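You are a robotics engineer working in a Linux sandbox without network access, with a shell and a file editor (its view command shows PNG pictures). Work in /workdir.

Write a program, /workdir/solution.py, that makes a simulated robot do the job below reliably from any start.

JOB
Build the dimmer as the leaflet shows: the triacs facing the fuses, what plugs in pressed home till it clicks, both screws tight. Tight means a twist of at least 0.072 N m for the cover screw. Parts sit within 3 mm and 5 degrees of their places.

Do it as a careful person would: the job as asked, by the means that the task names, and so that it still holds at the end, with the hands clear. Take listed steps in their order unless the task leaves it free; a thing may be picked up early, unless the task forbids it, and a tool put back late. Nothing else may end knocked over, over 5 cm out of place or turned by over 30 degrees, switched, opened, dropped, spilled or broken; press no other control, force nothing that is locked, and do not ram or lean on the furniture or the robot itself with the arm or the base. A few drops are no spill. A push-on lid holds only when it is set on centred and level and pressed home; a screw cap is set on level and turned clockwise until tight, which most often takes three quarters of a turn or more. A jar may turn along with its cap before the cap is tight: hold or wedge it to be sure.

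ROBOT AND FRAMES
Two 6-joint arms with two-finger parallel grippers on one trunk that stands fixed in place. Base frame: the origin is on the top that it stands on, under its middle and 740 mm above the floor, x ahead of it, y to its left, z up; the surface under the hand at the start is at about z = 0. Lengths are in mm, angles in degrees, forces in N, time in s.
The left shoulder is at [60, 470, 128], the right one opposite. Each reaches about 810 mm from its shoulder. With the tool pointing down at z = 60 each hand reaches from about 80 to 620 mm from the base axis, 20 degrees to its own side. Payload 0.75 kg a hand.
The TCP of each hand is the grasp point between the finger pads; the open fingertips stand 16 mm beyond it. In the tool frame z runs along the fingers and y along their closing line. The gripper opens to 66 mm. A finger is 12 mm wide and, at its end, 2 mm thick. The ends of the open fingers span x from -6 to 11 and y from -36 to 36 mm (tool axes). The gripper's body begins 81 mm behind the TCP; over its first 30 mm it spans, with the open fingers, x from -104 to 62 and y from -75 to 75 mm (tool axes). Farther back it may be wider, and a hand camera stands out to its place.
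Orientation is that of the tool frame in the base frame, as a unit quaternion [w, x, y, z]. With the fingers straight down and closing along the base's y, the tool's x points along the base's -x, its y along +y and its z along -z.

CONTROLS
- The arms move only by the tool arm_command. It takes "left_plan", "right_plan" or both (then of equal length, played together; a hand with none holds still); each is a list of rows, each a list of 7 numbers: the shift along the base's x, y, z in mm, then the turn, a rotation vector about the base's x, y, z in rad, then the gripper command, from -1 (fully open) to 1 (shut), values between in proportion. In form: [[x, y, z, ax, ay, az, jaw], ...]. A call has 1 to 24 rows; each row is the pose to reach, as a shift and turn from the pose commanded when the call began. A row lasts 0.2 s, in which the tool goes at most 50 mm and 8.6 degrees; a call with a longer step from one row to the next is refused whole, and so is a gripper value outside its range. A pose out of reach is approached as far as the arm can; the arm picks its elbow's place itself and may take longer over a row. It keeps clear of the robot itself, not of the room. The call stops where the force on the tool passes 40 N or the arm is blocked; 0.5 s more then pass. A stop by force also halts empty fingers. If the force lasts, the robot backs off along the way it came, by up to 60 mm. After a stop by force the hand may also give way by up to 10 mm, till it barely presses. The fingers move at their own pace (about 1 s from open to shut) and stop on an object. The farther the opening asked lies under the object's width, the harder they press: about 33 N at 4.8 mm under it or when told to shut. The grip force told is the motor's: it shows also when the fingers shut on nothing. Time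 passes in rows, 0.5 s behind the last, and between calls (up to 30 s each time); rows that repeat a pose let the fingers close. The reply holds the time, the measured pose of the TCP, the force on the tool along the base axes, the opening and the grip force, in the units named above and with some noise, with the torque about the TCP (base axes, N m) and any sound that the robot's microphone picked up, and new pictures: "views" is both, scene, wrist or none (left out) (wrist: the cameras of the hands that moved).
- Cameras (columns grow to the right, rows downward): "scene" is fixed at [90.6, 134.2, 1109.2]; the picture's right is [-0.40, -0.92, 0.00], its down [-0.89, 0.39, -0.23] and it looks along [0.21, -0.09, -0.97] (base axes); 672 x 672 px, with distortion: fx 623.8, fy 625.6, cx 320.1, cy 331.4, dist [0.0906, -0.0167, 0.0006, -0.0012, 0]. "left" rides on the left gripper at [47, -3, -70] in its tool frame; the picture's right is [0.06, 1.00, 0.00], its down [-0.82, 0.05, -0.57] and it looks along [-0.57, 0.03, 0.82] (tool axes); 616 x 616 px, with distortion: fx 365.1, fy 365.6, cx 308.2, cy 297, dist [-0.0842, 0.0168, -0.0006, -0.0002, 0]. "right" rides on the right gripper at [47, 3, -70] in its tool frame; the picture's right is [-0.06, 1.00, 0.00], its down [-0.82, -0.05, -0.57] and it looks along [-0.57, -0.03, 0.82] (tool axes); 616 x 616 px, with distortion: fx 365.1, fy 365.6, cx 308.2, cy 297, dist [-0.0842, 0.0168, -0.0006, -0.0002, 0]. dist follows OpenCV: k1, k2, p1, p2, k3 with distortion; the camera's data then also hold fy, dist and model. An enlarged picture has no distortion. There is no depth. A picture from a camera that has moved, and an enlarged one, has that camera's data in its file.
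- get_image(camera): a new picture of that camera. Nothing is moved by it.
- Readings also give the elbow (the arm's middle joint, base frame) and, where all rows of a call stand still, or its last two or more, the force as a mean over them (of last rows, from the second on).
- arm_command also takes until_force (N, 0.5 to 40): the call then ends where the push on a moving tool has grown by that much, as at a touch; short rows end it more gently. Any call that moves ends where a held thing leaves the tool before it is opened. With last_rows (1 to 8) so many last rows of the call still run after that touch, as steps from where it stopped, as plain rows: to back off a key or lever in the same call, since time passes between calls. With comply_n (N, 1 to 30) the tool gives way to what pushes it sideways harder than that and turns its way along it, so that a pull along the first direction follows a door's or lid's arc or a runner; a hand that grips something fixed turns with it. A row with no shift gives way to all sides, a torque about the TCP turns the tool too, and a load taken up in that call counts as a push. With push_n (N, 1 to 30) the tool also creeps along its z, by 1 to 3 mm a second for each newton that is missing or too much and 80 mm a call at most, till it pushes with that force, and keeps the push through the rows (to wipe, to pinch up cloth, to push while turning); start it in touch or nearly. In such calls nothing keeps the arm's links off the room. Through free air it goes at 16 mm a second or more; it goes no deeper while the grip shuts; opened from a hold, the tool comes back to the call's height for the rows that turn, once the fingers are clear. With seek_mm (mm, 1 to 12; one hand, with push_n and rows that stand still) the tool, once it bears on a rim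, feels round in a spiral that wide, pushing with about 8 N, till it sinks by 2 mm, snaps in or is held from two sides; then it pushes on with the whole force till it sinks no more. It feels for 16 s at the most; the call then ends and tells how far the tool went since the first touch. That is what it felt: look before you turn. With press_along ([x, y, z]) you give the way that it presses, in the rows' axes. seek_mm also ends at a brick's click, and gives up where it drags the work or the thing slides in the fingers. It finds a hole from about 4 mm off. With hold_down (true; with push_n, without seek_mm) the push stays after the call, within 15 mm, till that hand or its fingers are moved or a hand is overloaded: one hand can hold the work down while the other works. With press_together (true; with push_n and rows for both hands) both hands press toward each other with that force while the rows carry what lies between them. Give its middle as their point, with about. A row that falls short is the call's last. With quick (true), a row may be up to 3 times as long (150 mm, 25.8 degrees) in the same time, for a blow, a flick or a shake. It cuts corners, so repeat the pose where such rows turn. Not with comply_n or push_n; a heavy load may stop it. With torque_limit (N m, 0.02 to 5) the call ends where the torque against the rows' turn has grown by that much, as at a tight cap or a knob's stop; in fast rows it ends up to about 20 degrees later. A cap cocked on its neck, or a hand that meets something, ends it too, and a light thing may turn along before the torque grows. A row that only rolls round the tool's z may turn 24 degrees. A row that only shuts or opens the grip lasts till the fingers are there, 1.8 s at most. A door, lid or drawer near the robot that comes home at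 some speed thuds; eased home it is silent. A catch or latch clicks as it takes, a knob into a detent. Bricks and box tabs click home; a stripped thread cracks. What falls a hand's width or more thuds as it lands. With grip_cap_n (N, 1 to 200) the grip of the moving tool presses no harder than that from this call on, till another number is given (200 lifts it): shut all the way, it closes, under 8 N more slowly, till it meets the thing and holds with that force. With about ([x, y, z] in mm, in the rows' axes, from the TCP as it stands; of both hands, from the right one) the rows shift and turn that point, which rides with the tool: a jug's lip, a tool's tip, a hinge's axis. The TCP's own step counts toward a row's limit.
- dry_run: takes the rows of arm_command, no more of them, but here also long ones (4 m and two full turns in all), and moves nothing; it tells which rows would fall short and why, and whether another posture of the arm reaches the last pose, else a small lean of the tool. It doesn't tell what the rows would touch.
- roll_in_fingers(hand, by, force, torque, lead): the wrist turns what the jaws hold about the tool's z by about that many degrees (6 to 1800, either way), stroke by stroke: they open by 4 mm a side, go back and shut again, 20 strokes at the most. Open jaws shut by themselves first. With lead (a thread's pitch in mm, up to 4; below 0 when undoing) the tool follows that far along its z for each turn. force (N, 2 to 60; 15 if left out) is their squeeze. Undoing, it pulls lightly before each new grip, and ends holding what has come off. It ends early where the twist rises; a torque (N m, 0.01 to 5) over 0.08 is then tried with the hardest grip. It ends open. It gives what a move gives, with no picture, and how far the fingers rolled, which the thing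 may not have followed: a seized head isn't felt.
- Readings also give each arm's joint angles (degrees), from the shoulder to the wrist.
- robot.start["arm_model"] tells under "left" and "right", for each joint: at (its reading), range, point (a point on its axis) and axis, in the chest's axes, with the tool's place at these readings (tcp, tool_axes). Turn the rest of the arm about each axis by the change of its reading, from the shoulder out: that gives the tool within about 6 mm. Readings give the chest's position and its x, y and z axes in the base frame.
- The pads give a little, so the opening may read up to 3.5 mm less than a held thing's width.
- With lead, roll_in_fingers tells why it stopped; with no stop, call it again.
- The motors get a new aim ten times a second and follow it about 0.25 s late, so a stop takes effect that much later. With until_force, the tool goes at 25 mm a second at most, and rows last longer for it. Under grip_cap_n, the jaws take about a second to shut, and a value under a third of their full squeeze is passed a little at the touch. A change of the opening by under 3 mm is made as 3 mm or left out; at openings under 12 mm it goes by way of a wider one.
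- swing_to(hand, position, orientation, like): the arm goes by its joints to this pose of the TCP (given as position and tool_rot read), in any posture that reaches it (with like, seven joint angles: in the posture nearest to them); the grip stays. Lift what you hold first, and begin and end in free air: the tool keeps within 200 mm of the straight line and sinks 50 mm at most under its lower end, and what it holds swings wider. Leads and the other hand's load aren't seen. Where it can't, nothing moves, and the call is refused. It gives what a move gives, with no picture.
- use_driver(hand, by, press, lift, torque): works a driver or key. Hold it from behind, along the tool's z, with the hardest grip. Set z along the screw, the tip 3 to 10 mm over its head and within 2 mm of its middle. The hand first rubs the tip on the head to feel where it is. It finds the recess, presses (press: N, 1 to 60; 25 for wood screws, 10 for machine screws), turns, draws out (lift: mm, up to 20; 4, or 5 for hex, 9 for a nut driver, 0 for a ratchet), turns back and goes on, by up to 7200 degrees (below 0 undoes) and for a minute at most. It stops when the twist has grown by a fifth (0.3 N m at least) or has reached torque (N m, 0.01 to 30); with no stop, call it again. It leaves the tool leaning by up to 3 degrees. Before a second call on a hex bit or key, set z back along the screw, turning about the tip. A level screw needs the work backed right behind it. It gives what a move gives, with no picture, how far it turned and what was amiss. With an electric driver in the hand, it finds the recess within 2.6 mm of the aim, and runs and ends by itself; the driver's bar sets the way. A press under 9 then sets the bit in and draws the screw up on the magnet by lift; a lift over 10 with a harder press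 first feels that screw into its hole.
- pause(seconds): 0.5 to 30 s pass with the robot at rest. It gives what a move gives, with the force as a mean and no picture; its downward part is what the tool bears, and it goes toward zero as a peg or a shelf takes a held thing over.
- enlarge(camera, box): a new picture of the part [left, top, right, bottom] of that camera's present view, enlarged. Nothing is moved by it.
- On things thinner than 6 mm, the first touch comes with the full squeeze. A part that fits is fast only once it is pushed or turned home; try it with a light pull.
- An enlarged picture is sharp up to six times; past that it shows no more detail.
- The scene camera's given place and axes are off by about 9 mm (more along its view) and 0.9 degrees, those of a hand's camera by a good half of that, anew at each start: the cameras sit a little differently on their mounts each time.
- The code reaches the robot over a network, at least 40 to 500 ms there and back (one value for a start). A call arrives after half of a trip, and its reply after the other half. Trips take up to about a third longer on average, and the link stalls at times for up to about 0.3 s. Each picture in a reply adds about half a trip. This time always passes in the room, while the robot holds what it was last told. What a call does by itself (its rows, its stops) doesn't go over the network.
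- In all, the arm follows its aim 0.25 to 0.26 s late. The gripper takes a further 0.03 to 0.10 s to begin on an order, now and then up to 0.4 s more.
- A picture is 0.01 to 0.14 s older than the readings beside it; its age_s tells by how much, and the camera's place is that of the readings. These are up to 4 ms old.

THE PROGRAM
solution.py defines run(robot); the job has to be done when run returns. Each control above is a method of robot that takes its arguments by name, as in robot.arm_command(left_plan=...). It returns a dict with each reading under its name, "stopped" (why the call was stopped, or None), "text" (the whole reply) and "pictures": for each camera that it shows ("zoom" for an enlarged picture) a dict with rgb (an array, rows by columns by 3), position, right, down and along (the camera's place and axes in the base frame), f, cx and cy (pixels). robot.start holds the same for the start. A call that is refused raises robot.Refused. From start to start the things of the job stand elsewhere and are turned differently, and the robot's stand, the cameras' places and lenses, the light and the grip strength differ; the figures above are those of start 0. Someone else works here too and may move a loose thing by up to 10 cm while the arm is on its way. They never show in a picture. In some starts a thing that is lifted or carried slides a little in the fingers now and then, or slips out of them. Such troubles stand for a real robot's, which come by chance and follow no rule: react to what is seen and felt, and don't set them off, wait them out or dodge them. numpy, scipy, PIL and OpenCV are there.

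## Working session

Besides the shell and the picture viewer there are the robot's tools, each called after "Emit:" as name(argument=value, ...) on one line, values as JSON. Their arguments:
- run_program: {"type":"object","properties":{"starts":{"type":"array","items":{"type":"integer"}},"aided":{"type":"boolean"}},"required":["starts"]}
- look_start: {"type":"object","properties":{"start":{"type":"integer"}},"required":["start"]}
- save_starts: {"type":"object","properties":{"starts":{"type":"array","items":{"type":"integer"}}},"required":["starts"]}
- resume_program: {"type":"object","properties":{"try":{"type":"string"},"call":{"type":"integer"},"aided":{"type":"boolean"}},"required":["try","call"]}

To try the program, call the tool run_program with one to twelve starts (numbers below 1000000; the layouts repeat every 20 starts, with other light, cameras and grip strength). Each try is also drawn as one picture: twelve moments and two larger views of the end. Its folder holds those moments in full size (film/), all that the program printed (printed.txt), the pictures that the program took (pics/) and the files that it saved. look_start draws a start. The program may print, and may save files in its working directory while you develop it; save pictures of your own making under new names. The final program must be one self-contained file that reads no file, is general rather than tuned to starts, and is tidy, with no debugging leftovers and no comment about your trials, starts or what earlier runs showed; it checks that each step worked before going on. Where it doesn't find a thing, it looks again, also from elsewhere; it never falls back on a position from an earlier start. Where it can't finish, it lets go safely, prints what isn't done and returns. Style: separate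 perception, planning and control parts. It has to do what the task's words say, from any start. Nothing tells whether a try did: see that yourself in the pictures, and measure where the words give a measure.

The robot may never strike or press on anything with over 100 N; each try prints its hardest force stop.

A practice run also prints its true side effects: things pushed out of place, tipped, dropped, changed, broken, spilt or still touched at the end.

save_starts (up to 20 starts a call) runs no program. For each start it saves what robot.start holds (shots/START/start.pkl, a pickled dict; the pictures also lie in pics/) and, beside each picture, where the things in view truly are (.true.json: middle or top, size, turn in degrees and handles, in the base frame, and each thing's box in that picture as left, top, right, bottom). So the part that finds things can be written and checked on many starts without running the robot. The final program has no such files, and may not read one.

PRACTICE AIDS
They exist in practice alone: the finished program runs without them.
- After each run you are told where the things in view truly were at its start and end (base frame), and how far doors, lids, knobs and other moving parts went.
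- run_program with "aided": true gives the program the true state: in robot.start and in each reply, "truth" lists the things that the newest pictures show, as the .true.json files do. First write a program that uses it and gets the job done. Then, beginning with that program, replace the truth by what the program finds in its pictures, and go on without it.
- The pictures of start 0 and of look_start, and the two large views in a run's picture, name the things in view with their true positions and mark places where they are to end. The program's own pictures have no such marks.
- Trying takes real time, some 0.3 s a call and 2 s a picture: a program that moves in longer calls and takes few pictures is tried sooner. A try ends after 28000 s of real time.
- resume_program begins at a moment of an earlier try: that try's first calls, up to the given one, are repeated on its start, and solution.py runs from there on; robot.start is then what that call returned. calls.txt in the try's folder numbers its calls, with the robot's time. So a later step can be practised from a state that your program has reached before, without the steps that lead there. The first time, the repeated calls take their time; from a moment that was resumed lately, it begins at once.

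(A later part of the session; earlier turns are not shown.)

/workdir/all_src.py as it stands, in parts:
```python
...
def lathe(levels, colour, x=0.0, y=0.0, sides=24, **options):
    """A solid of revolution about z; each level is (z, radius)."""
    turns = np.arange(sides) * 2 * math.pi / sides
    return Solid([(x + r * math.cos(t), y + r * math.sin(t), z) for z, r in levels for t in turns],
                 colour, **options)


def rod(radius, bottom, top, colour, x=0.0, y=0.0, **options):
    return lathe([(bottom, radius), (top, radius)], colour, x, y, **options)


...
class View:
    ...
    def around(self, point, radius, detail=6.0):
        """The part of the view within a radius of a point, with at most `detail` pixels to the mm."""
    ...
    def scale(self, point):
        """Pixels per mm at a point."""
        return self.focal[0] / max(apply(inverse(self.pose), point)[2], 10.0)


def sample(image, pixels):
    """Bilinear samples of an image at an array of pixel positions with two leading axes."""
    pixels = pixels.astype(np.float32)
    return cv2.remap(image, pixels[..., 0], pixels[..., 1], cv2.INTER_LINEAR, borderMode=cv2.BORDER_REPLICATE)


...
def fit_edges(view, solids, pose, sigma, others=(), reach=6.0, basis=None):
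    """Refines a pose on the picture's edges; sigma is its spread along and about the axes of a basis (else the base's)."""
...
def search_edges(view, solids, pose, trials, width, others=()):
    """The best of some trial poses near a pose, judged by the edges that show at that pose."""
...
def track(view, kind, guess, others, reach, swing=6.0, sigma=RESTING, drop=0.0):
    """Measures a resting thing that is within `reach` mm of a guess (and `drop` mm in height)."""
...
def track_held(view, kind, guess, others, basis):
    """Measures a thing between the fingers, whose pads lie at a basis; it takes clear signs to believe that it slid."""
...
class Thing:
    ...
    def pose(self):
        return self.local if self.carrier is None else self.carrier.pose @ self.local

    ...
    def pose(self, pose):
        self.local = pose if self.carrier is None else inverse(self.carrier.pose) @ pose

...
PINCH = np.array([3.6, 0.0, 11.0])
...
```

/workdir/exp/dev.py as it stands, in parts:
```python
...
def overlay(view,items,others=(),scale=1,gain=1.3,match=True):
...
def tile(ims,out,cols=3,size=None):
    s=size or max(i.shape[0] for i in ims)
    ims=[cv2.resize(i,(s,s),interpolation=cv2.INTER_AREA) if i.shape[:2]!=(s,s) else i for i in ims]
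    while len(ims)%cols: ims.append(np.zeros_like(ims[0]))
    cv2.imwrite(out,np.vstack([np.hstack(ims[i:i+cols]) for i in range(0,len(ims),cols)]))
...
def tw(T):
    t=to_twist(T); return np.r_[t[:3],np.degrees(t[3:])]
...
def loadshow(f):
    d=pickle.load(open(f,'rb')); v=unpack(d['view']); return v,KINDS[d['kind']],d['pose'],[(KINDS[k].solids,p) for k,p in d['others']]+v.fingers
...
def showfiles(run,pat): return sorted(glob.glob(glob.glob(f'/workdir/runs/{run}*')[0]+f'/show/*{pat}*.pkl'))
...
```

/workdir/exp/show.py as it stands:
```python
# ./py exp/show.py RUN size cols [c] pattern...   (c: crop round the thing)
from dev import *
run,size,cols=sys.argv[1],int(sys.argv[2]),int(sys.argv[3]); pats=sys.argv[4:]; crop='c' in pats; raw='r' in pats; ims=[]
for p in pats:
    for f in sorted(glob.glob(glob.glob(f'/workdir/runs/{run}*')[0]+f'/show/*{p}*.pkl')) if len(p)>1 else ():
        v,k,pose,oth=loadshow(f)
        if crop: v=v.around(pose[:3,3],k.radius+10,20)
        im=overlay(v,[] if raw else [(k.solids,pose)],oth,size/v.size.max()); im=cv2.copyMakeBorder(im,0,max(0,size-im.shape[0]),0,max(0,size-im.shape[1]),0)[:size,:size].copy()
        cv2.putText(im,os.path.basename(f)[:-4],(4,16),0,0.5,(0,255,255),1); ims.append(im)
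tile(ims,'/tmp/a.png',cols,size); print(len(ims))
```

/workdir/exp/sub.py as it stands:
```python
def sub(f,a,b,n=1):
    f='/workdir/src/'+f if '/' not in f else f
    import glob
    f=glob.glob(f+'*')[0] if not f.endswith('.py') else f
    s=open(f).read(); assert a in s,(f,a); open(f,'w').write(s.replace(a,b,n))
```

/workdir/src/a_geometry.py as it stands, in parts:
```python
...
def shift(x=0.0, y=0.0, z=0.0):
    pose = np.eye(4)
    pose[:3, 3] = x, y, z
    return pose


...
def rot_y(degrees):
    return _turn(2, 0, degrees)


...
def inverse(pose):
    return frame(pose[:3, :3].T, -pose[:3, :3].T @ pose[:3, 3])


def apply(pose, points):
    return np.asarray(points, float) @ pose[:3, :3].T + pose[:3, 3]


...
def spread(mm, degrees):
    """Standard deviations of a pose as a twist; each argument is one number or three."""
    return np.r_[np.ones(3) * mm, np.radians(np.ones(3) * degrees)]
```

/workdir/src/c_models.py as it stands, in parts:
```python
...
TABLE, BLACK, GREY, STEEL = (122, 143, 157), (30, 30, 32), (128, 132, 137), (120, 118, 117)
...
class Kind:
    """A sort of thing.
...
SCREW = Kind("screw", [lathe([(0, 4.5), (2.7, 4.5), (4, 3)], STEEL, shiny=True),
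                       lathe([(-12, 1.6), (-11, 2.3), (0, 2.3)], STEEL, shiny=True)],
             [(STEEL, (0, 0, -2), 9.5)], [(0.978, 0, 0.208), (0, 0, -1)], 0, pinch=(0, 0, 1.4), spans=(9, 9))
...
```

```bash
            if not self.lower(arm, moved(tool, (seat.entry + 7) * UP), 40, 3):
                raise Trouble("the cover is caught on something")
        else:
            self.hover(arm, moved(tool, (seat.entry + 8) * UP))
        for nudge in NUDGES:
            view = arm.look()
            self.measure_load(arm, view)
            if thing.kind not in LARGE:
                seen = self.measure_carrier(view, carrier)
            tool = seen @ moved(place, nudge) @ inverse(thing.local)
            arm.approach(moved(tool, (seat.entry + 2.5) * UP), 0.65)
            arm.heard = ""
            if self.lower(arm, tool, seat.entry, seat.proud) or arm.heard_click():
                break
            arm.rise(max(tool[2, 3] + seat.entry + 8 - arm.pose[2, 3], 8))
        else:
            raise Trouble(f"the {thing.kind.name} does not go in")
        clicked = self.press_home(arm, (12, 20, 26) if seat.clicks else (8, 12) if thing.kind is SCREW else ())
        self.release(arm, carrier, place)
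        if not (seat.clicks and (clicked or self.push_home(arm, thing))):
            self.check_seated(arm, thing)

    def check_seated(self, arm, thing):
        """Looks whether a thing that was just let go sits as it should; if not, it counts as loose again."""
        view = arm.look()
        expected = thing.pose if thing.kind in LARGE else self.measure_carrier(view, thing.carrier) @ thing.local
        if thing.kind is SCREW:
            view = arm.look_closely(view, expected[:3, 3], 14)
        view = view.around(expected[:3, 3], thing.kind.radius + 8)
        fit = fit_edges(view, thing.kind.solids, expected, spread((2, 2, 1), 2), self.world.scene(view, thing), 8)
        P('  seated', round(fit.quality, 2), fit.pose[:3, 3] - expected[:3, 3], round(angle_between(fit.pose[:3, 2], expected[:3, 2]), 1)) #dev
        SHOW('seated', view, thing.kind, fit.pose, self.world.scene(view, thing)) #dev
        if (fit.quality < 0.35 or gap(fit.pose, expected)[0] > 3.5
                or angle_between(fit.pose[:3, 2], expected[:3, 2]) > (2 if thing.kind in LARGE else 6)):
            thing.ride(None)
            raise Trouble(f"the {thing.kind.name} does not sit right")
        if thing.kind in LARGE:
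            thing.pose = levelled(fit.pose, thing.pose)

EOF
git mv 2>/dev/null; rm src/m_job.py; cat > src/m_screws.py <<'EOF'

# ======================================================================================
# Control, part 4: the cover screws and the screwdriver
# ======================================================================================

FINGER_STROKES, FINGER_STROKE, DRIVER_STROKE = 8, 300.0, 130.0
TIGHT = 0.3
SCREW_IN_FINGERS = shift(3.0, 0.0, 16.0)


class Fitter(Handler):
    """Runs the screws down with the fingers, then tightens them with the screwdriver."""

    driver_home = None

    def over_screw(self, screw, point, roll):
        """A frame at a point on a screw's axis, its z down and rolled so far from the way the arm faces."""
        place = apply(screw.pose, point)
        return shift(*place) @ rot_z(heading(place - SHOULDERS["left"]) - roll) @ rot_y(180)

    def run_down(self, screw):
        """Turns a standing screw in by its head, the fingertips just clear of the cover."""
        arm, cover = self.left, screw.carrier
        screw.local = shift(*screw.local[:2, 3], COVER_HEIGHT)
        arm.set_opening(19.0)
        self.hover(arm, self.over_screw(screw, 16 * UP, -FINGER_STROKE / 2) @ inverse(SCREW_IN_FINGERS))
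        for stroke in range(FINGER_STROKES):
            self.measure_carrier(arm.look(), cover)
            height = 0.7 + max(0.0, 3.0 - 0.6 * stroke)
            arm.approach(self.over_screw(screw, height * UP, -FINGER_STROKE / 2) @ inverse(SCREW_IN_FINGERS), 1.2)
            arm.grip(0.0)
            P('  stroke', stroke, arm.opening, apply(inverse(arm.pose), screw.pose[:3, 3])) #dev
            if not 6.0 < arm.opening < 10.5:
                raise Trouble("the fingers missed the screw's head")
            arm.roll(FINGER_STROKE, SCREW_IN_FINGERS)
            P('     end', arm.opening, apply(inverse(arm.pose), screw.pose[:3, 3]), arm.reply['left_moment'][2], arm.force) #dev
            arm.grip(19.0)
            arm.rise(10)
            arm.roll(-FINGER_STROKE, SCREW_IN_FINGERS)

    def swivel(self, arm, end, spot):
        """Sets the screwdriver's tip on a spot and lowers the tool to a pose, so that it turns between the fingers."""
        start = moved(end, spot + UP - apply(end @ arm.load.local, DRIVER_TIP))
        self.hover(arm, moved(start, 8 * UP))
        a, b = apply(start, PINCH) - spot, apply(end, PINCH) - spot
        shares = np.r_[np.linspace(0, 0.9, 12), 0.95, 0.98, 1, 1]
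        arc = [np.interp(share, (0, 1), (norm(a) - 1, norm(b))) * unit(a + (b - a) * share) - a for share in shares]
        arm.play([arm.solve(moved(start, offset)) for offset in (4 * UP, *arc)])
        P('  swivelled', arm.pose[:3, 3] - end[:3, 3], arm.force, arm.opening) #dev

    def take_driver(self, near):
        """Picks the screwdriver up and turns it to lie along the fingers."""
        arm = self.left
        for _ in range(3):
            driver = self.search(DRIVER, near)[0]
            if self.take(driver, Planner(self.world, (arm,), driver).driver_grasp(driver.pose)):
                break
        else:
            raise Trouble("the screwdriver does not lie still")
        if self.driver_home is None:
            self.driver_home = arm.taken[1]
        arm.rise(20)
        self.measure_load(arm, arm.look())
        end, length = Planner(self.world, (arm,), driver).swivel()
        if end is None:
            raise Trouble("no room to turn the screwdriver")
        self.swivel(arm, end, apply(end, PINCH + length * UP))
        driver.local = shift(*PINCH + length * UP) @ rot_y(180) @ shift(*-DRIVER_TIP)
        arm.rise(30)
        self.measure_load(arm, arm.look())

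    def tighten(self, screw):
        """Turns a screw with the screwdriver until it holds against the turn."""
        arm = self.left

        def tool_for(tip):
            along = turned(tip, aligning((tip @ arm.load.local)[:3, 2], UP), tip[:3, 3])
            return moved(along, tip[:3, 3] - apply(along @ arm.load.local, DRIVER_TIP))

        for nudge in 2 * NUDGES[:5]:
            self.hover(arm, tool_for(self.over_screw(screw, SCREW_TOP + 10 * UP, -DRIVER_STROKE / 2)))
            view = arm.look()
            self.measure_load(arm, view)
            self.measure_carrier(view, screw.carrier)
            tool = tool_for(self.over_screw(screw, SCREW_TOP + nudge, -DRIVER_STROKE / 2))
            arm.approach(moved(tool, 5 * UP), 0.7)
            self.lower(arm, moved(tool, -3 * UP), 9, 0)
            arm.press(arm.pose, 14)
            P('  driver in', arm.pose[:3, 3] - tool[:3, 3], arm.force, arm.joints) #dev
            tight = arm.twist(DRIVER_STROKE, arm.load.local @ rot_y(180), TIGHT)
            P('  twisted', tight, apply(arm.load.pose, DRIVER_TIP) - apply(screw.pose, SCREW_TOP), arm.force, arm.reply['left_moment'], arm.joints) #dev
            arm.press(arm.pose, 0)
            arm.rise(12)
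            if tight:
                return
        raise Trouble("the screw does not get tight")

    def put_back(self, arm):
        """As for other things; the screwdriver goes to where it first lay, its tip touching first."""
        if arm.load.kind is not DRIVER:
            return super().put_back(arm)
        move = Planner(self.world, (arm,), arm.load).driver_grasp(self.driver_home)
        self.swivel(arm, moved(move.target @ inverse(move.hold), -UP), apply(move.target, DRIVER_TIP))
        return self.release(arm, None, move.target, 45)

EOF
cat > src/n_job.py <<'EOF'

# ======================================================================================
# The job
# ======================================================================================

TRIES = 8


class Builder(Fitter):
    """Goes through the leaflet step by step, and starts a step afresh where it goes wrong."""

    def __init__(self, robot):
        super().__init__(robot)
        self.seats, self.handled = leaflet(), None

    def steps(self):
        """What is to be done, in order: words for it, the action and what it is done to."""
        steps = [("find the parts", self.survey)]
        for seat in self.seats:
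            steps.append((f"fit the {seat.kind.name}", self.fill, seat))
        screws = [seat for seat in self.seats if seat.kind is SCREW]
        knobs = sum(seat.kind is KNOB for seat in self.seats)
        steps[-knobs:-knobs] = [*(("run the screw down", self.screw_in, seat) for seat in screws),
                                *(("tighten the screw", self.screw_tight, seat) for seat in screws),
                                ("put the screwdriver back", self.return_driver)]
        return steps

    def survey(self):
        self.world.things = [self.find_base()]
        self.left.calibration.sightings.clear()
        self.calibrate(self.left, self.world.things[0], 7)
        self.world.take_stock(self.sweep(), unusual=False)
        if any(map(self.world.missing, STOCK)):
            self.world.take_stock(self.sweep(95))

    def last_place(self):
        return (self.handled or self.world.topmost()).pose[:3, 3]

    def engage(self, arm):
        """Clears the table for one arm; says whether that arm was ready to work."""
        self.park(arm.partner)
        if len(arm.calibration.sightings) >= 3:
            return True
        self.calibrate(arm, (self.world.loose(BOARD) or [self.world.topmost()])[0], 6)
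        return False

    def choose(self, seat, goal):
        """The thing to go into a seat and the next move for it, or else a move for the holder that it lies on."""
        if not self.world.loose(seat.kind):
            self.park(self.right)
        things = sorted(self.search(seat.kind, self.last_place()),
                        key=lambda thing: (thing is not self.handled, round(tilt(thing.kind, thing.pose, goal) / 45)))
        for thing in things:
            move = Planner(self.world, (self.left, self.right), thing).next_move(seat, goal)
            if move:
                return thing, thing, move
        for thing, holder in itertools.product(things, self.world.all_of(HOLDER)):
            move = gap(thing.pose, holder.pose)[0] < 35 and Planner(self.world, (self.left,), thing).drag(holder, seat, goal)
            if move:
                return thing, holder, move
        self.handled = things[0]
        raise Trouble(f"there is no way to take the {seat.kind.name}")

    def fill(self, seat):
        """Brings a thing into a seat, setting it down on the way where it has to be turned or handed on."""
        carrier = self.world.all_of(seat.carrier)[0]
        for _ in range(12):
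            self.handled, thing, move = self.choose(seat, carrier.pose @ seat.pose)
            arm = move.arm
            P('MOVE', arm.side, thing.kind.name, thing.pose[:3, 3], 'cost', round(move.cost), 'lean', round(lean_of(thing.pose @ inverse(move.hold))), round(lean_of(move.target @ inverse(move.hold))), move.final or move.target[:3, 3]) #dev
            if not self.engage(arm):
                continue
            if thing.kind is HOLDER:
                self.drag(thing, self.handled, move)
                continue
            if move.final and thing.kind in LARGE:
                place = inverse(carrier.pose) @ move.target
                self.hover(arm, moved(move.target @ inverse(move.hold), 50 * UP))
                move = move._replace(target=self.measure_carrier(arm.look(), carrier) @ place)
            if self.take(thing, move):
                arm.rise(20)
                if move.final:
                    self.insert(move, seat, carrier)
                    seat.thing = thing
                    return
                self.set_down(move)
        raise Trouble(f"the {seat.kind.name} does not get to its seat")

    def screw_in(self, seat):
        self.handled = seat.thing
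        self.run_down(seat.thing)

    def screw_tight(self, seat):
        if self.left.load is None:
            self.take_driver(self.last_place())
        self.handled = self.left.load
        self.tighten(seat.thing)

    def return_driver(self):
        """Lays the screwdriver down, and sees that it lies where it did."""
        for _ in range(3):
            if self.left.load is not None:
                self.put_back(self.left)
            self.world.take_stock(self.views_of([self.driver_home[:2, 3]]))
            pose = self.search(DRIVER, self.last_place())[0].pose
            P('  driver lies', gap(pose, self.driver_home)[0], angle_between(pose[:3, 2], self.driver_home[:3, 2])) #dev
            if gap(pose, self.driver_home)[0] < 35 and angle_between(pose[:3, 2], self.driver_home[:3, 2]) < 20:
                return
            self.take_driver(self.last_place())
        raise Trouble("the screwdriver is not back in its place")

    def free(self, arm):
        """Gets a hand clear and empty."""
        if arm.load is None:
            arm.grip(max(arm.wanted_opening, arm.opening + 8))
        if arm.pose[2, 3] < 200:
            arm.rise(35)
        if arm.load is not None and arm.opening < 1:
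            P('  dropped', arm.load.kind.name) #dev
            self.world.things.remove(arm.load)
            arm.load.ride(None)
            arm.load = None
        if arm.load is not None:
            self.put_back(arm)
        arm.set_opening(WIDEST)

    def recover(self):
        """After trouble: empties the hands, then looks again at the dimmer and at where the work was."""
        self.free(self.right)
        self.free(self.left)
        self.park(self.right)
        if len(self.left.calibration.sightings) >= 3:
            dimmer = self.world.topmost()
            views = self.views_of([self.last_place()[:2], dimmer.pose[:2, 3]])
            for view in views[1:]:
                with contextlib.suppress(Trouble):
                    self.measure_carrier(view, dimmer, (8, 100))
            self.world.take_stock(views)

    def attempt(self, words, action, *arguments):
        """Does one step; says whether it got done."""
        self.world.tried.clear()
        for _ in range(TRIES):
            try:
                action(*arguments)
                return True
            except Trouble as trouble:
                print(f"Trying again to {words}: {trouble}.")
                P('TROUBLE', words, trouble) #dev
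            try:
                self.recover()
            except Trouble as trouble:
                print(f"While getting clear: {trouble}.")
                P('TROUBLE in recover', trouble) #dev
        return False

    def build(self):
        steps = self.steps()
        while steps and self.attempt(*steps[0]):
            steps.pop(0)
        for arm in (self.right, self.left):
            with contextlib.suppress(Trouble):
                self.free(arm)
            with contextlib.suppress(Trouble):
                self.park(arm)
        print("Not done: " + ", ".join(words for words, *_ in steps) + "." if steps else "The dimmer is built.")


def run(robot):
    Builder(robot).build()
EOF
cat > /tmp/ed.py <<'EOF'
from sub import sub
sub('j_','''    @property
    def joints(self):''','''    def heard_click(self):
        return "snap" in self.heard or "click" in self.heard

    @property
    def joints(self):''')
s=open('/workdir/exp/harness.py').read()
s=s[:s.index('def load_state')]+'''def load_state(f,robot):
    class U(pickle.Unpickler):
        def persistent_load(s,p): return KINDS[p[1]] if p[0]=='kind' else robot if p[0]=='robot' else globals()[p[1]]
    _clock[1]=int(f.split('ck_')[1][:-4]); B=U(open(f,'rb')).load()
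    new=leaflet()
    for a in (B.left,B.right): a.__dict__.setdefault('taken',None)
    for k in ('mirages','tried'): B.world.__dict__.setdefault(k,[])
    B.__dict__.setdefault('handled',None)
    for a,b in zip(new,B.seats): a.thing=b.thing
    B.seats=new
    return B
def begin(robot):
    robot=Spy(robot); cfg=CFG
    if cfg.get('ck'): return load_state('/workdir/runs/'+cfg['ck'],robot),cfg
    return Builder(robot),cfg
'''
open('/workdir/exp/harness.py','w').write(s)
open('/workdir/exp/go.py','w').write('''import resource
_steps,_attempt=Builder.steps,Builder.attempt
def steps(self): return [(f'{i} {s[0]}',*s[1:]) for i,s in enumerate(_steps(self)) if not CFG.get('seats') or i in CFG['seats']]
def attempt(self,words,*a):
    P('STEP',words); r=_attempt(self,words,*a)
    if r: save_state(self)
    return r
Builder.steps,Builder.attempt=steps,attempt
def run(robot):
    try: begin(robot)[0].build()
    except Exception: P(traceback.format_exc())
    P('END rss',resource.getrusage(0).ru_maxrss//1024,'cpu',round(time.process_time()))
''')
EOF
./py /tmp/ed.py; sed -i 's/cat src\/\[a-z\]_\*.py/cat src\/[a-z]_*.py/' build; ./res 026_start0 506 "14,15,16,17,18,19,20,21,22"; ./py exp/t_rel.py
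```

```text
0.7436453392978595 [169.31 555.15  10.  ] 167.00951414576738
1.0 0.78 [205 133  81] [0.3] 0.8846153846153846
```

Emit:
resume_program(try="026_start0", call=506)

```text
start 0: the program ran to its end; ended at 1171 s after 1 calls; force stops 0; side effects: none; picture: runs/044_start0/film.png
truly, at the start (base frame, mm): dimmer board middle [445.0, -14.0, 31.0], turned 86.0 degrees; ring choke middle [222.0, 264.0, 7.0], turned -60.0 degrees; ring choke middle [210.0, 330.0, 7.0], turned -109.0 degrees; dimmer cover middle [462.0, 466.0, 41.0], turned -88.0 degrees; cartridge fuse middle [310.0, 454.0, 11.0], turned -84.0 degrees; triac module middle [217.0, 506.0, 9.0], turned -43.0 degrees; yellow capacitor middle [203.0, 120.0, 6.0], turned 137.0 degrees; terminal block middle [150.0, 230.0, 7.0], turned 82.0 degrees; black knob middle [282.0, -33.0, 9.0], turned 52.0 degrees; cover screw middle [398.0, 347.0, 3.0], turned 127.0 degrees; cartridge fuse middle [354.0, 459.0, 11.0], turned -84.0 degrees; triac module middle [329.0, 383.0, 9.0], turned -122.0 degrees; yellow capacitor middle [495.0, 327.0, 6.0], turned -44.0 degrees; terminal block middle [126.0, 61.0, 7.0], turned -120.0 degrees; black knob middle [299.0, 58.0, 9.0], turned -83.0 degrees; cover screw middle [484.0, 275.0, 3.0], turned 21.0 degrees
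truly, at the end (base frame, mm): dimmer board middle [369.0, 215.0, 47.0], turned -90.0 degrees; dimmer cover middle [370.0, 215.0, 49.0], turned -90.0 degrees; terminal block middle [283.0, 262.0, 19.0], turned -90.0 degrees; black knob middle [282.0, -33.0, 9.0], turned 52.0 degrees; cover screw middle [398.0, 347.0, 3.0], turned 127.0 degrees; terminal block middle [283.0, 168.0, 19.0], turned 90.0 degrees; black knob middle [299.0, 58.0, 9.0], turned -83.0 degrees; cover screw middle [484.0, 275.0, 3.0], turned 21.0 degrees; screw rack middle [497.0, 215.0, 6.0], turned -90.0 degrees; cross screwdriver middle [547.0, 203.0, 15.0], turned -90.0 degrees; dimmer chassis middle [356.0, 215.0, 29.0], turned -90.0 degrees; leaflet middle [689.0, 215.0, 133.0], turned -90.0 degrees; fuse rest middle [331.0, 458.0, 5.0], turned -83.0 degrees; triac test rig middle [375.0, -500.0, 30.0], turned -90.0 degrees; green plug middle [280.0, -343.0, 6.0], turned -90.0 degrees; green lead middle [378.0, -324.0, 3.0]
```

```bash
cd /workdir; ./lg 044 "lowered|carrier|at grasp" | cut -c1-150 | head -130
```

```text
[506|0] STEP 14 fit the screw
[506|0] MOVE left screw [471.7 271.77 4.44] cost 4 lean 10 10 [480. 380. 4.54]
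[507|1171] Traceback (most recent call last):
 File "solution.py", line 2295, in run
 try: begin(robot)[0].build()
 ~~~~~~~~~~~~~~~~~~~~~^^
 File "solution.py", line 2226, in build
 while steps and self.attempt(*steps[0]):
 ~~~~~~~~~~~~^^^^^^^^^^^
 File "solution.py", line 2290, in attempt
 P('STEP',words); r=_attempt(self,words,*a)
 ~~~~~~~~^^^^^^^^^^^^^^^
 File "solution.py", line 2212, in attempt
 action(*arguments)
 ~~~~~~^^^^^^^^^^^^
 File "solution.py", line 2147, in fill
 if self.take(thing, move):
 ~~~~~~~~~^^^^^^^^^^^^^
 File "solution.py", line 1829, in take
 self.hover(arm, moved(tool, (depth + 18) * UP))
 ~~~~~~~~~~^^^^^^^^^^^^^^^^^^^^^^^^^^^^^^^^^^^^^
 File "solution.py", line 1767, in hover
 arm.approach(pose, via=self.way(arm, arm.solve(moved(pose, 7 * UP)))[:-1])
 ~~~~~~~~~~~~^^^^^^^^^^^^^^^^^^^^^^^^^^^^^^^^^^^^^^^^^^^^^^^^^^^^^^^^^^^^^^
 File "solution.py", line 1575, in approach
 self.play(self.paced([self.aimed, *via, start]) + ramp)
 ~~~~~~~~~^^^^^^^^^^^^^^^^^^^^^^^^^^^^^^^^^^^^^^^^^^^^^^
 File "solution.py", line 1526, in play
 self.note(self.robot.arm_command(**{self.side + "_plan": plan}, **options))
 ~~~~~~~~~^^^^^^^^^^^^^^^^^^^^^^^^^^^^^^^^^^^^^^^^^^^^^^^^^^^^^^^^^^^^^^^^^^
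 File "solution.py", line 1498, in note
 self.read = frame(Rotation.from_quat([x, y, z, w]).as_matrix(), reply[self.side + "_position"] + self.bias)
 ^^^^^^^^^
AttributeError: 'Arm' object has no attribute 'bias'

[507|1171] END rss 191 cpu 3
```

```bash
cd /workdir && sed -i "s/for a in (B.left,B.right): a.__dict__.setdefault('taken',None)/for a in (B.left,B.right): a.__dict__.setdefault('taken',None); a.__dict__.setdefault('bias',np.zeros(3))/" exp/harness.py && ./res 026_start0 506 "14,15,16,17,18,19,20,21,22"
```

```text
(no output)
```

Emit:
resume_program(try="026_start0", call=506)

```text
start 0: the program ran to its end; ended at 1653 s after 218 calls; force stops 0; side effects: none; picture: runs/045_start0/film.png
truly, at the start (base frame, mm): dimmer board middle [445.0, -14.0, 31.0], turned 86.0 degrees; ring choke middle [222.0, 264.0, 7.0], turned -60.0 degrees; ring choke middle [210.0, 330.0, 7.0], turned -109.0 degrees; dimmer cover middle [462.0, 466.0, 41.0], turned -88.0 degrees; cartridge fuse middle [310.0, 454.0, 11.0], turned -84.0 degrees; triac module middle [217.0, 506.0, 9.0], turned -43.0 degrees; yellow capacitor middle [203.0, 120.0, 6.0], turned 137.0 degrees; terminal block middle [150.0, 230.0, 7.0], turned 82.0 degrees; black knob middle [282.0, -33.0, 9.0], turned 52.0 degrees; cover screw middle [398.0, 347.0, 3.0], turned 127.0 degrees; cartridge fuse middle [354.0, 459.0, 11.0], turned -84.0 degrees; triac module middle [329.0, 383.0, 9.0], turned -122.0 degrees; yellow capacitor middle [495.0, 327.0, 6.0], turned -44.0 degrees; terminal block middle [126.0, 61.0, 7.0], turned -120.0 degrees; black knob middle [299.0, 58.0, 9.0], turned -83.0 degrees; cover screw middle [484.0, 275.0, 3.0], turned 21.0 degrees
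truly, at the end (base frame, mm): dimmer board middle [369.0, 215.0, 47.0], turned -90.0 degrees; dimmer cover middle [369.0, 215.0, 49.0], turned -90.0 degrees; terminal block middle [282.0, 262.0, 19.0], turned -90.0 degrees; black knob middle [282.0, -33.0, 9.0], turned 52.0 degrees; cover screw middle [368.0, 137.0, 63.0], turned -90.0 degrees; terminal block middle [282.0, 168.0, 19.0], turned 90.0 degrees; black knob middle [299.0, 58.0, 9.0], turned -83.0 degrees; cover screw middle [369.0, 295.0, 62.0], turned -131.0 degrees; triac test rig middle [375.0, -500.0, 30.0], turned -90.0 degrees; fuse rest middle [331.0, 458.0, 5.0], turned -83.0 degrees; green plug middle [280.0, -343.0, 6.0], turned -90.0 degrees; green lead middle [378.0, -324.0, 3.0]; green plug middle [280.0, -305.0, 6.0], turned -90.0 degrees; blue plug middle [280.0, -266.0, 6.0], turned -90.0 degrees; blue lead middle [378.0, -247.0, 3.0]; scrap tray middle [235.0, 695.0, 11.0], turned -90.0 degrees
Trying again to 14 fit the screw: the screw does not sit right.
Trying again to 14 fit the screw: the screw does not sit right.
Trying again to 15 fit the screw: the screw does not sit right.
Trying again to 15 fit the screw: the screw is not in the hand as it should be.
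Trying again to 15 fit the screw: the screw is not where it was.
Trying again to 15 fit the screw: the screw is not where it was.
Trying again to 15 fit the screw: the screw is not where it was.
Trying again to 15 fit the screw: there is no way to take the screw.
Trying again to 15 fit the screw: there is no way to take the screw.
Trying again to 15 fit the screw: there is no way to take the screw.
Not done: 15 fit the screw, 16 run the screw down, 17 run the screw down, 18 tighten the screw, 19 tighten the screw, 20 put the screwdriver back, 21 fit the knob, 22 fit the knob.
```

```bash
cd /workdir; ./lg 045 "lowered|carrier|at grasp| end |CHECK|gripped" | cut -c1-130 | head -120
```

```text
[506|0] STEP 14 fit the screw
[506|0] MOVE left screw [471.7 271.77 4.44] cost 4 lean 10 10 [480. 380. 4.54]
[509|1175] measure screw 0.68 28 0.8 [0. 0.01 -6.93] [0.34 -0.81 -0.25]
[517|1192] held screw 0.82 56 [-0.14 -0.24 0.08 0.03 0.36 1.09] 7.7
[521|1201] MOVE left screw [480. 380. 4.54] cost 34 lean 35 43 True
[523|1207] measure screw 0.79 37 0.72 [0.01 -0.02 -1.52] [-0.53 0.74 -0.14]
[533|1232] held screw 0.66 33 [-0.32 -0.25 -0.1 0.05 0.02 0.04] 7.7
[538|1246] pressed 8 [-0.07 -0.08 -0.18] [-0.14 -1.47 9.03]
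[539|1248] pressed 12 [-0.11 -0.05 -0.37] [-1.58 0.94 13.38]
[544|1255] seated 0.31 [1.64 -0.06 0.05] 0.3
[544|1255] TROUBLE 14 fit the screw the screw does not sit right
[551|1267] MOVE left screw [361.22 290.48 65.98] cost 0 lean 0 0 True
[553|1275] measure screw 0.51 19 0.99 [-0. -0. -0.] [0.5 0.84 -0.07]
[561|1291] held screw 0.46 28 [-0.05 -0.11 -0.06 -0.76 -0.46 0.] 7.9
[565|1302] pressed 8 [0.01 -0.02 -0.1] [0.9 -1.07 14.22]
[566|1304] pressed 12 [-0. -0.08 -0.21] [1.98 -1.63 14.58]
[571|1310] seated 0.16 [-0.55 0.64 0.1] 0.1
[571|1310] TROUBLE 14 fit the screw the screw does not sit right
[578|1323] MOVE left screw [361.13 290.52 65.98] cost 0 lean 0 0 True
[581|1332] measure screw 0.58 21 0.99 [-0. -0. -0.] [-0.53 1.21 0.]
[589|1347] held screw 0.46 31 [0.04 -0.17 -0.01 0.12 -0.32 0.] 7.7
[597|1364] held screw 0.58 38 [-0.17 -0.03 -0.16 0.27 -1.98 0.01] 7.7
[601|1375] pressed 8 [0. 0. -0.1] [0.34 -0.77 13.4]
[602|1377] pressed 12 [-0.1 -0.08 -0.21] [0.75 -0.78 15.9]
[607|1384] seated 0.39 [-0.54 0.99 -0.25] 0.2
[607|1384] STEP 15 fit the screw
[607|1384] MOVE left screw [388.54 338.52 4.44] cost 6 lean 20 20 [440. 400. 4.54]
[610|1395] measure screw 0.74 32 0.78 [-0.02 0.01 -1.21] [0.56 0.42 -0.3]
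[618|1411] held screw 0.85 55 [-0.01 -0.12 -0.2 0. -0.81 -0.04] 7.7
[622|1420] MOVE left screw [440. 400. 4.54] cost 20 lean 50 28 True
[625|1430] measure screw 0.76 38 0.78 [0. -0. 4.79] [0.23 -0.2 -0.21]
[635|1454] held screw 0.95 35 [-1.79 0.16 5.16 -0.13 -5.61 -0.08] 7.7
[638|1462] pressed 8 [0.29 0.18 -4.74] [-0.65 3.04 4.92]
[639|1464] pressed 12 [0.29 0.18 -4.83] [0.19 0.06 10.53]
[644|1471] seated 0.32 [0.22 1.01 -0.02] 0.1
[644|1471] TROUBLE 15 fit the screw the screw does not sit right
[651|1483] MOVE left screw [359.89 130.09 66.01] cost 0 lean 0 0 True
[653|1490] measure screw 0.4 14 1.0 [-0.01 -0. -0.] [0.08 -2.22 -0.07]
[662|1508] held screw 0.32 21 [-0.46 0.12 -0.26 0.1 -0.03 -0.] 7.7
[662|1508] TROUBLE 15 fit the screw the screw is not in the hand as it should be
[674|1533] MOVE left screw [359.98 127.88 66.01] cost 0 lean 0 0 True
[677|1541] measure screw 0.12 4 0.84 [-0. 0. -0.] [-5.06 -6.96 -0.01]
[677|1541] TROUBLE 15 fit the screw the screw is not where it was
[684|1554] MOVE left screw [273.27 -18.04 21.19] cost 16 lean 40 38 True
[687|1563] measure screw 0.24 10 0.09 [-0. -0. 2.47] [0.35 -10.93 -0.05]
[687|1563] TROUBLE 15 fit the screw the screw is not where it was
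[696|1584] MOVE left screw [282.24 42.19 22.33] cost 14 lean 50 28 True
[698|1590] measure screw 0.15 6 0.0 [-0. 0. 6.81] [0.37 10.26 0.01]
[698|1590] TROUBLE 15 fit the screw the screw is not where it was
[705|1602] TROUBLE 15 fit the screw there is no way to take the screw
[709|1614] arm_command left hand out of reach, approached as far as the arm can: row 17 (row 17: the arm would meet the robot's bo
[711|1619] TROUBLE 15 fit the screw there is no way to take the screw
[714|1627] arm_command left hand out of reach, approached as far as the arm can: row 17 (row 17: the arm would meet the robot's bo
[716|1632] TROUBLE 15 fit the screw there is no way to take the screw
[719|1640] arm_command left hand out of reach, approached as far as the arm can: row 17 (row 17: the arm would meet the robot's bo
[724|1653] END rss 260 cpu 29
```

```bash
cd /workdir && ./py exp/show.py 045 300 4 c 0544*seated 0571*seated 0607*seated 0644*seated 0533*held 0561*held 0635*held 0662*held 0553*measure 0653*measure 0677*measure 0687*measure; grep -m1 "out of reach" runs/045*/log.txt; ./lg 045 | sed -n '/^.635/,/^.644/p'
```

```text
12
[709|1614] arm_command left hand out of reach, approached as far as the arm can: row 17 (row 17: the arm would meet the robot's body; short by 21.0 mm and 0.0 degrees)
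[635|1454] held screw 0.95 35 [-1.79 0.16 5.16 -0.13 -5.61 -0.08] 7.7
[635|1454] carrier cover 0.93 837 [0.38 -0.68 -0.34 0.04 0.19 -0.01]
[637|1460] lowered -0.8 [-0.1 -0.11 -0.8] [0.6 -0.3 2.5]
[638|1462] pressed 8 [0.29 0.18 -4.74] [-0.65 3.04 4.92]
[639|1464] pressed 12 [0.29 0.18 -4.83] [0.19 0.06 10.53]
[643|1471] carrier cover 0.92 775 [0.29 0.47 -0.17 0.1 0.23 0.05]
[644|1471] seated 0.32 [0.22 1.01 -0.02] 0.1
```

View /tmp/a.png

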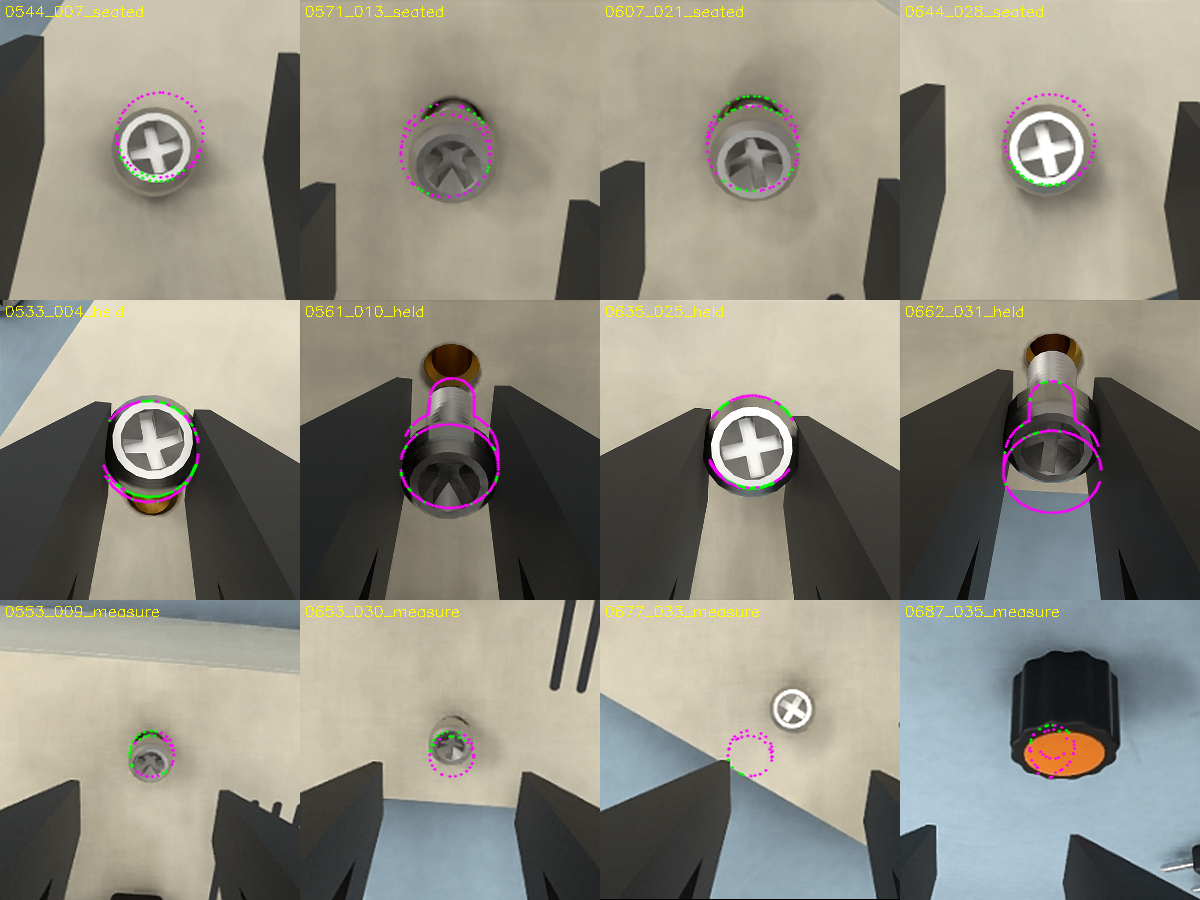

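```bash
cd /workdir && cat > exp/t_scr.py <<'EOF'
from dev import *
f=showfiles('045','0644*seated')[0]; v,k,pose,oth=loadshow(f); print(v.size,v.scale(pose[:3,3]))
g=v.rgb.astype('f').mean(2); ys,xs=np.nonzero(g>235); c=np.array([(xs.min()+xs.max())/2,(ys.min()+ys.max())/2]); s=v.scale(apply(pose,(0,0,4)))
R=np.arange(2,5.4,0.1); A=np.radians(np.arange(0,360,5))
for nm,sel in (('lr',np.abs(np.sin(A))<0.3),):
    pr=sample(g[...,None].repeat(3,2),c+R[:,None,None]*s*np.stack([np.cos(A),np.sin(A)],1)[sel][None])[...,0].mean(1)
    print([(round(float(r),1),int(p)) for r,p in zip(R,pr)])
EOF
./py exp/t_scr.py
```

```text
[183 183] 5.997952978289448Traceback (most recent call last):
  File "/workdir/exp/t_scr.py", line 3, in <module>
    g=v.rgb.astype('f').mean(2); ys,xs=np.nonzero(g>235); c=np.array([(xs.min()+xs.max())/2,(ys.min()+ys.max())/2]); s=v.scale(apply(pose,(0,0,4)))
                                                                       ~~~~~~^^
    return umr_minimum(a, axis, None, out, keepdims, initial, where)
ValueError: zero-size array to reduction operation minimum which has no identity
```

```bash
cd /workdir && sed -i 's/g>235/g>g.max()-12/' exp/t_scr.py && ./py exp/t_scr.py
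```

```text
[183 183] 5.997952978289448
[(2.0, 136), (2.1, 133), (2.2, 130), (2.3, 125), (2.4, 119), (2.5, 112), (2.6, 105), (2.7, 104), (2.8, 126), (2.9, 165), (3.0, 198), (3.1, 205), (3.2, 205), (3.3, 205), (3.4, 204), (3.5, 188), (3.6, 152), (3.7, 119), (3.8, 100), (3.9, 98), (4.0, 98), (4.1, 98), (4.2, 98), (4.3, 101), (4.4, 106), (4.5, 111), (4.6, 114), (4.7, 115), (4.8, 116), (4.9, 118), (5.0, 119), (5.1, 121), (5.2, 123), (5.3, 125)]
```

```bash
cd /workdir && cat > /tmp/ed.py <<'EOF'
from sub import sub
sub('c_','''SCREW = Kind("screw", [lathe([(0, 4.5), (2.7, 4.5), (4, 3)], STEEL, shiny=True),
                       lathe([(-12, 1.6), (-11, 2.3), (0, 2.3)], STEEL, shiny=True)],
             [(''','''SCREW = Kind("screw", screw_shape(), [(''')
sub('c_','''def driver_shape():''','''def screw_shape():
    return [lathe([(0, 4.5), (3, 4.5), (4, 3.6)], STEEL, shiny=True),
            lathe([(-12, 1.6), (-11, 2.3), (0, 2.3)], STEEL, shiny=True),
            rod(3.6, 3.98, 4.02, STEEL, solid=False), rod(2.88, 4.0, 4.04, STEEL, solid=False, shiny=True)]


def driver_shape():''')
EOF
./py /tmp/ed.py; cat > exp/t_scr.py <<'EOF'
from dev import *
ims=[]
for p in ('0544*seated','0571*seated','0607*seated','0644*seated'):
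    v,k,pose,oth=loadshow(showfiles('045',p)[0])
    f=track(v,SCREW,pose,oth,2.4,sigma=spread((2,2,0.5),1)); print(p,round(f.quality,2),f.pose[:3,3]-pose[:3,3]); ims.append(overlay(v.around(f.pose[:3,3],12),[(SCREW.solids,f.pose)],oth,2))
for p in ('0517*held','0533*held','0561*held','0589*held','0597*held','0618*held','0635*held','0662*held'):
    v,k,pose,oth=loadshow(showfiles('045',p)[0]); basis=v.fingers[0][1]@shift(*PINCH)
    if '0635' in p: pose=basis@shift(1.79,-0.16,-5.16)@rot_y(5.6)@inverse(basis)@pose
    c=v.around(pose[:3,3],SCREW.radius+6)
    trials=[basis@shift(x,y,0)@inverse(basis)@pose for x in np.arange(-3,3.1,.25) for y in (-.5,-.25,0,.25,.5)]
    q,sc=search_edges(c,SCREW.solids,pose,trials,1.5,oth)
    f=fit_edges(c,SCREW.solids,q,spread((0.6,0.3,0.6),(1,1.5,1)),oth,3,basis); g=track_held(v,SCREW,pose,oth,basis)
    print(p,round(sc,2),round(f.quality,2),tw(inverse(basis)@f.pose@inverse(pose)@basis),round(g.quality,2),tw(inverse(basis)@g.pose@inverse(pose)@basis)); ims.append(overlay(v.around(f.pose[:3,3],12),[(SCREW.solids,f.pose)],oth,2))
tile(ims,'/tmp/a.png',4,280)
EOF
./py exp/t_scr.py
```

```text
0544*seated 0.79 [-1.67 -0.37  0.  ]
0571*seated 0.3 [ 0.67  3.11 -0.03]
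0607*seated 0.7 [ 0.66 -0.81  0.03]
0644*seated 0.82 [-0.64 -0.85  0.06]
0517*held 0.53 0.87 [-0.17  0.19  0.1   0.04  0.58  0.83] 0.86 [-0.09  0.17 -0.03  0.02  0.58  0.74]
0533*held 0.65 0.93 [ 0.52  0.18  0.07 -0.   -0.25 -0.06] 0.93 [ 0.45  0.17  0.2   0.02 -0.19  0.02]
0561*held 0.43 0.81 [-1.19  0.04  0.04  0.07  0.52 -0.03] 0.83 [-0.89  0.02 -0.39  0.16  0.71 -0.01]
0589*held 0.44 0.71 [-1.48  0.06  0.06  0.1   0.59 -0.03] 0.4 [-0.18 -0.06 -0.17  0.06 -0.07  0.  ]
0597*held 0.39 0.55 [-1.75  0.13  0.03  0.17  0.29  0.07] 0.45 [-0.24 -0.05 -0.18  0.38  0.76  0.02]
0618*held 0.49 0.69 [ 0.06  0.02 -0.07 -0.03 -0.43  0.09] 0.74 [ 0.06  0.02 -0.07 -0.02 -0.39  0.12]
0635*held 0.66 0.99 [ 0.1  -0.11 -0.32 -0.02  0.21 -0.11] 0.99 [ 0.11 -0.12 -0.32 -0.06  0.22 -0.03]
0662*held 0.3 0.75 [ 3.25 -0.23  0.31 -0.16  0.16  0.02] 0.76 [ 3.35 -0.23  0.16 -0.24  0.29  0.  ]
```

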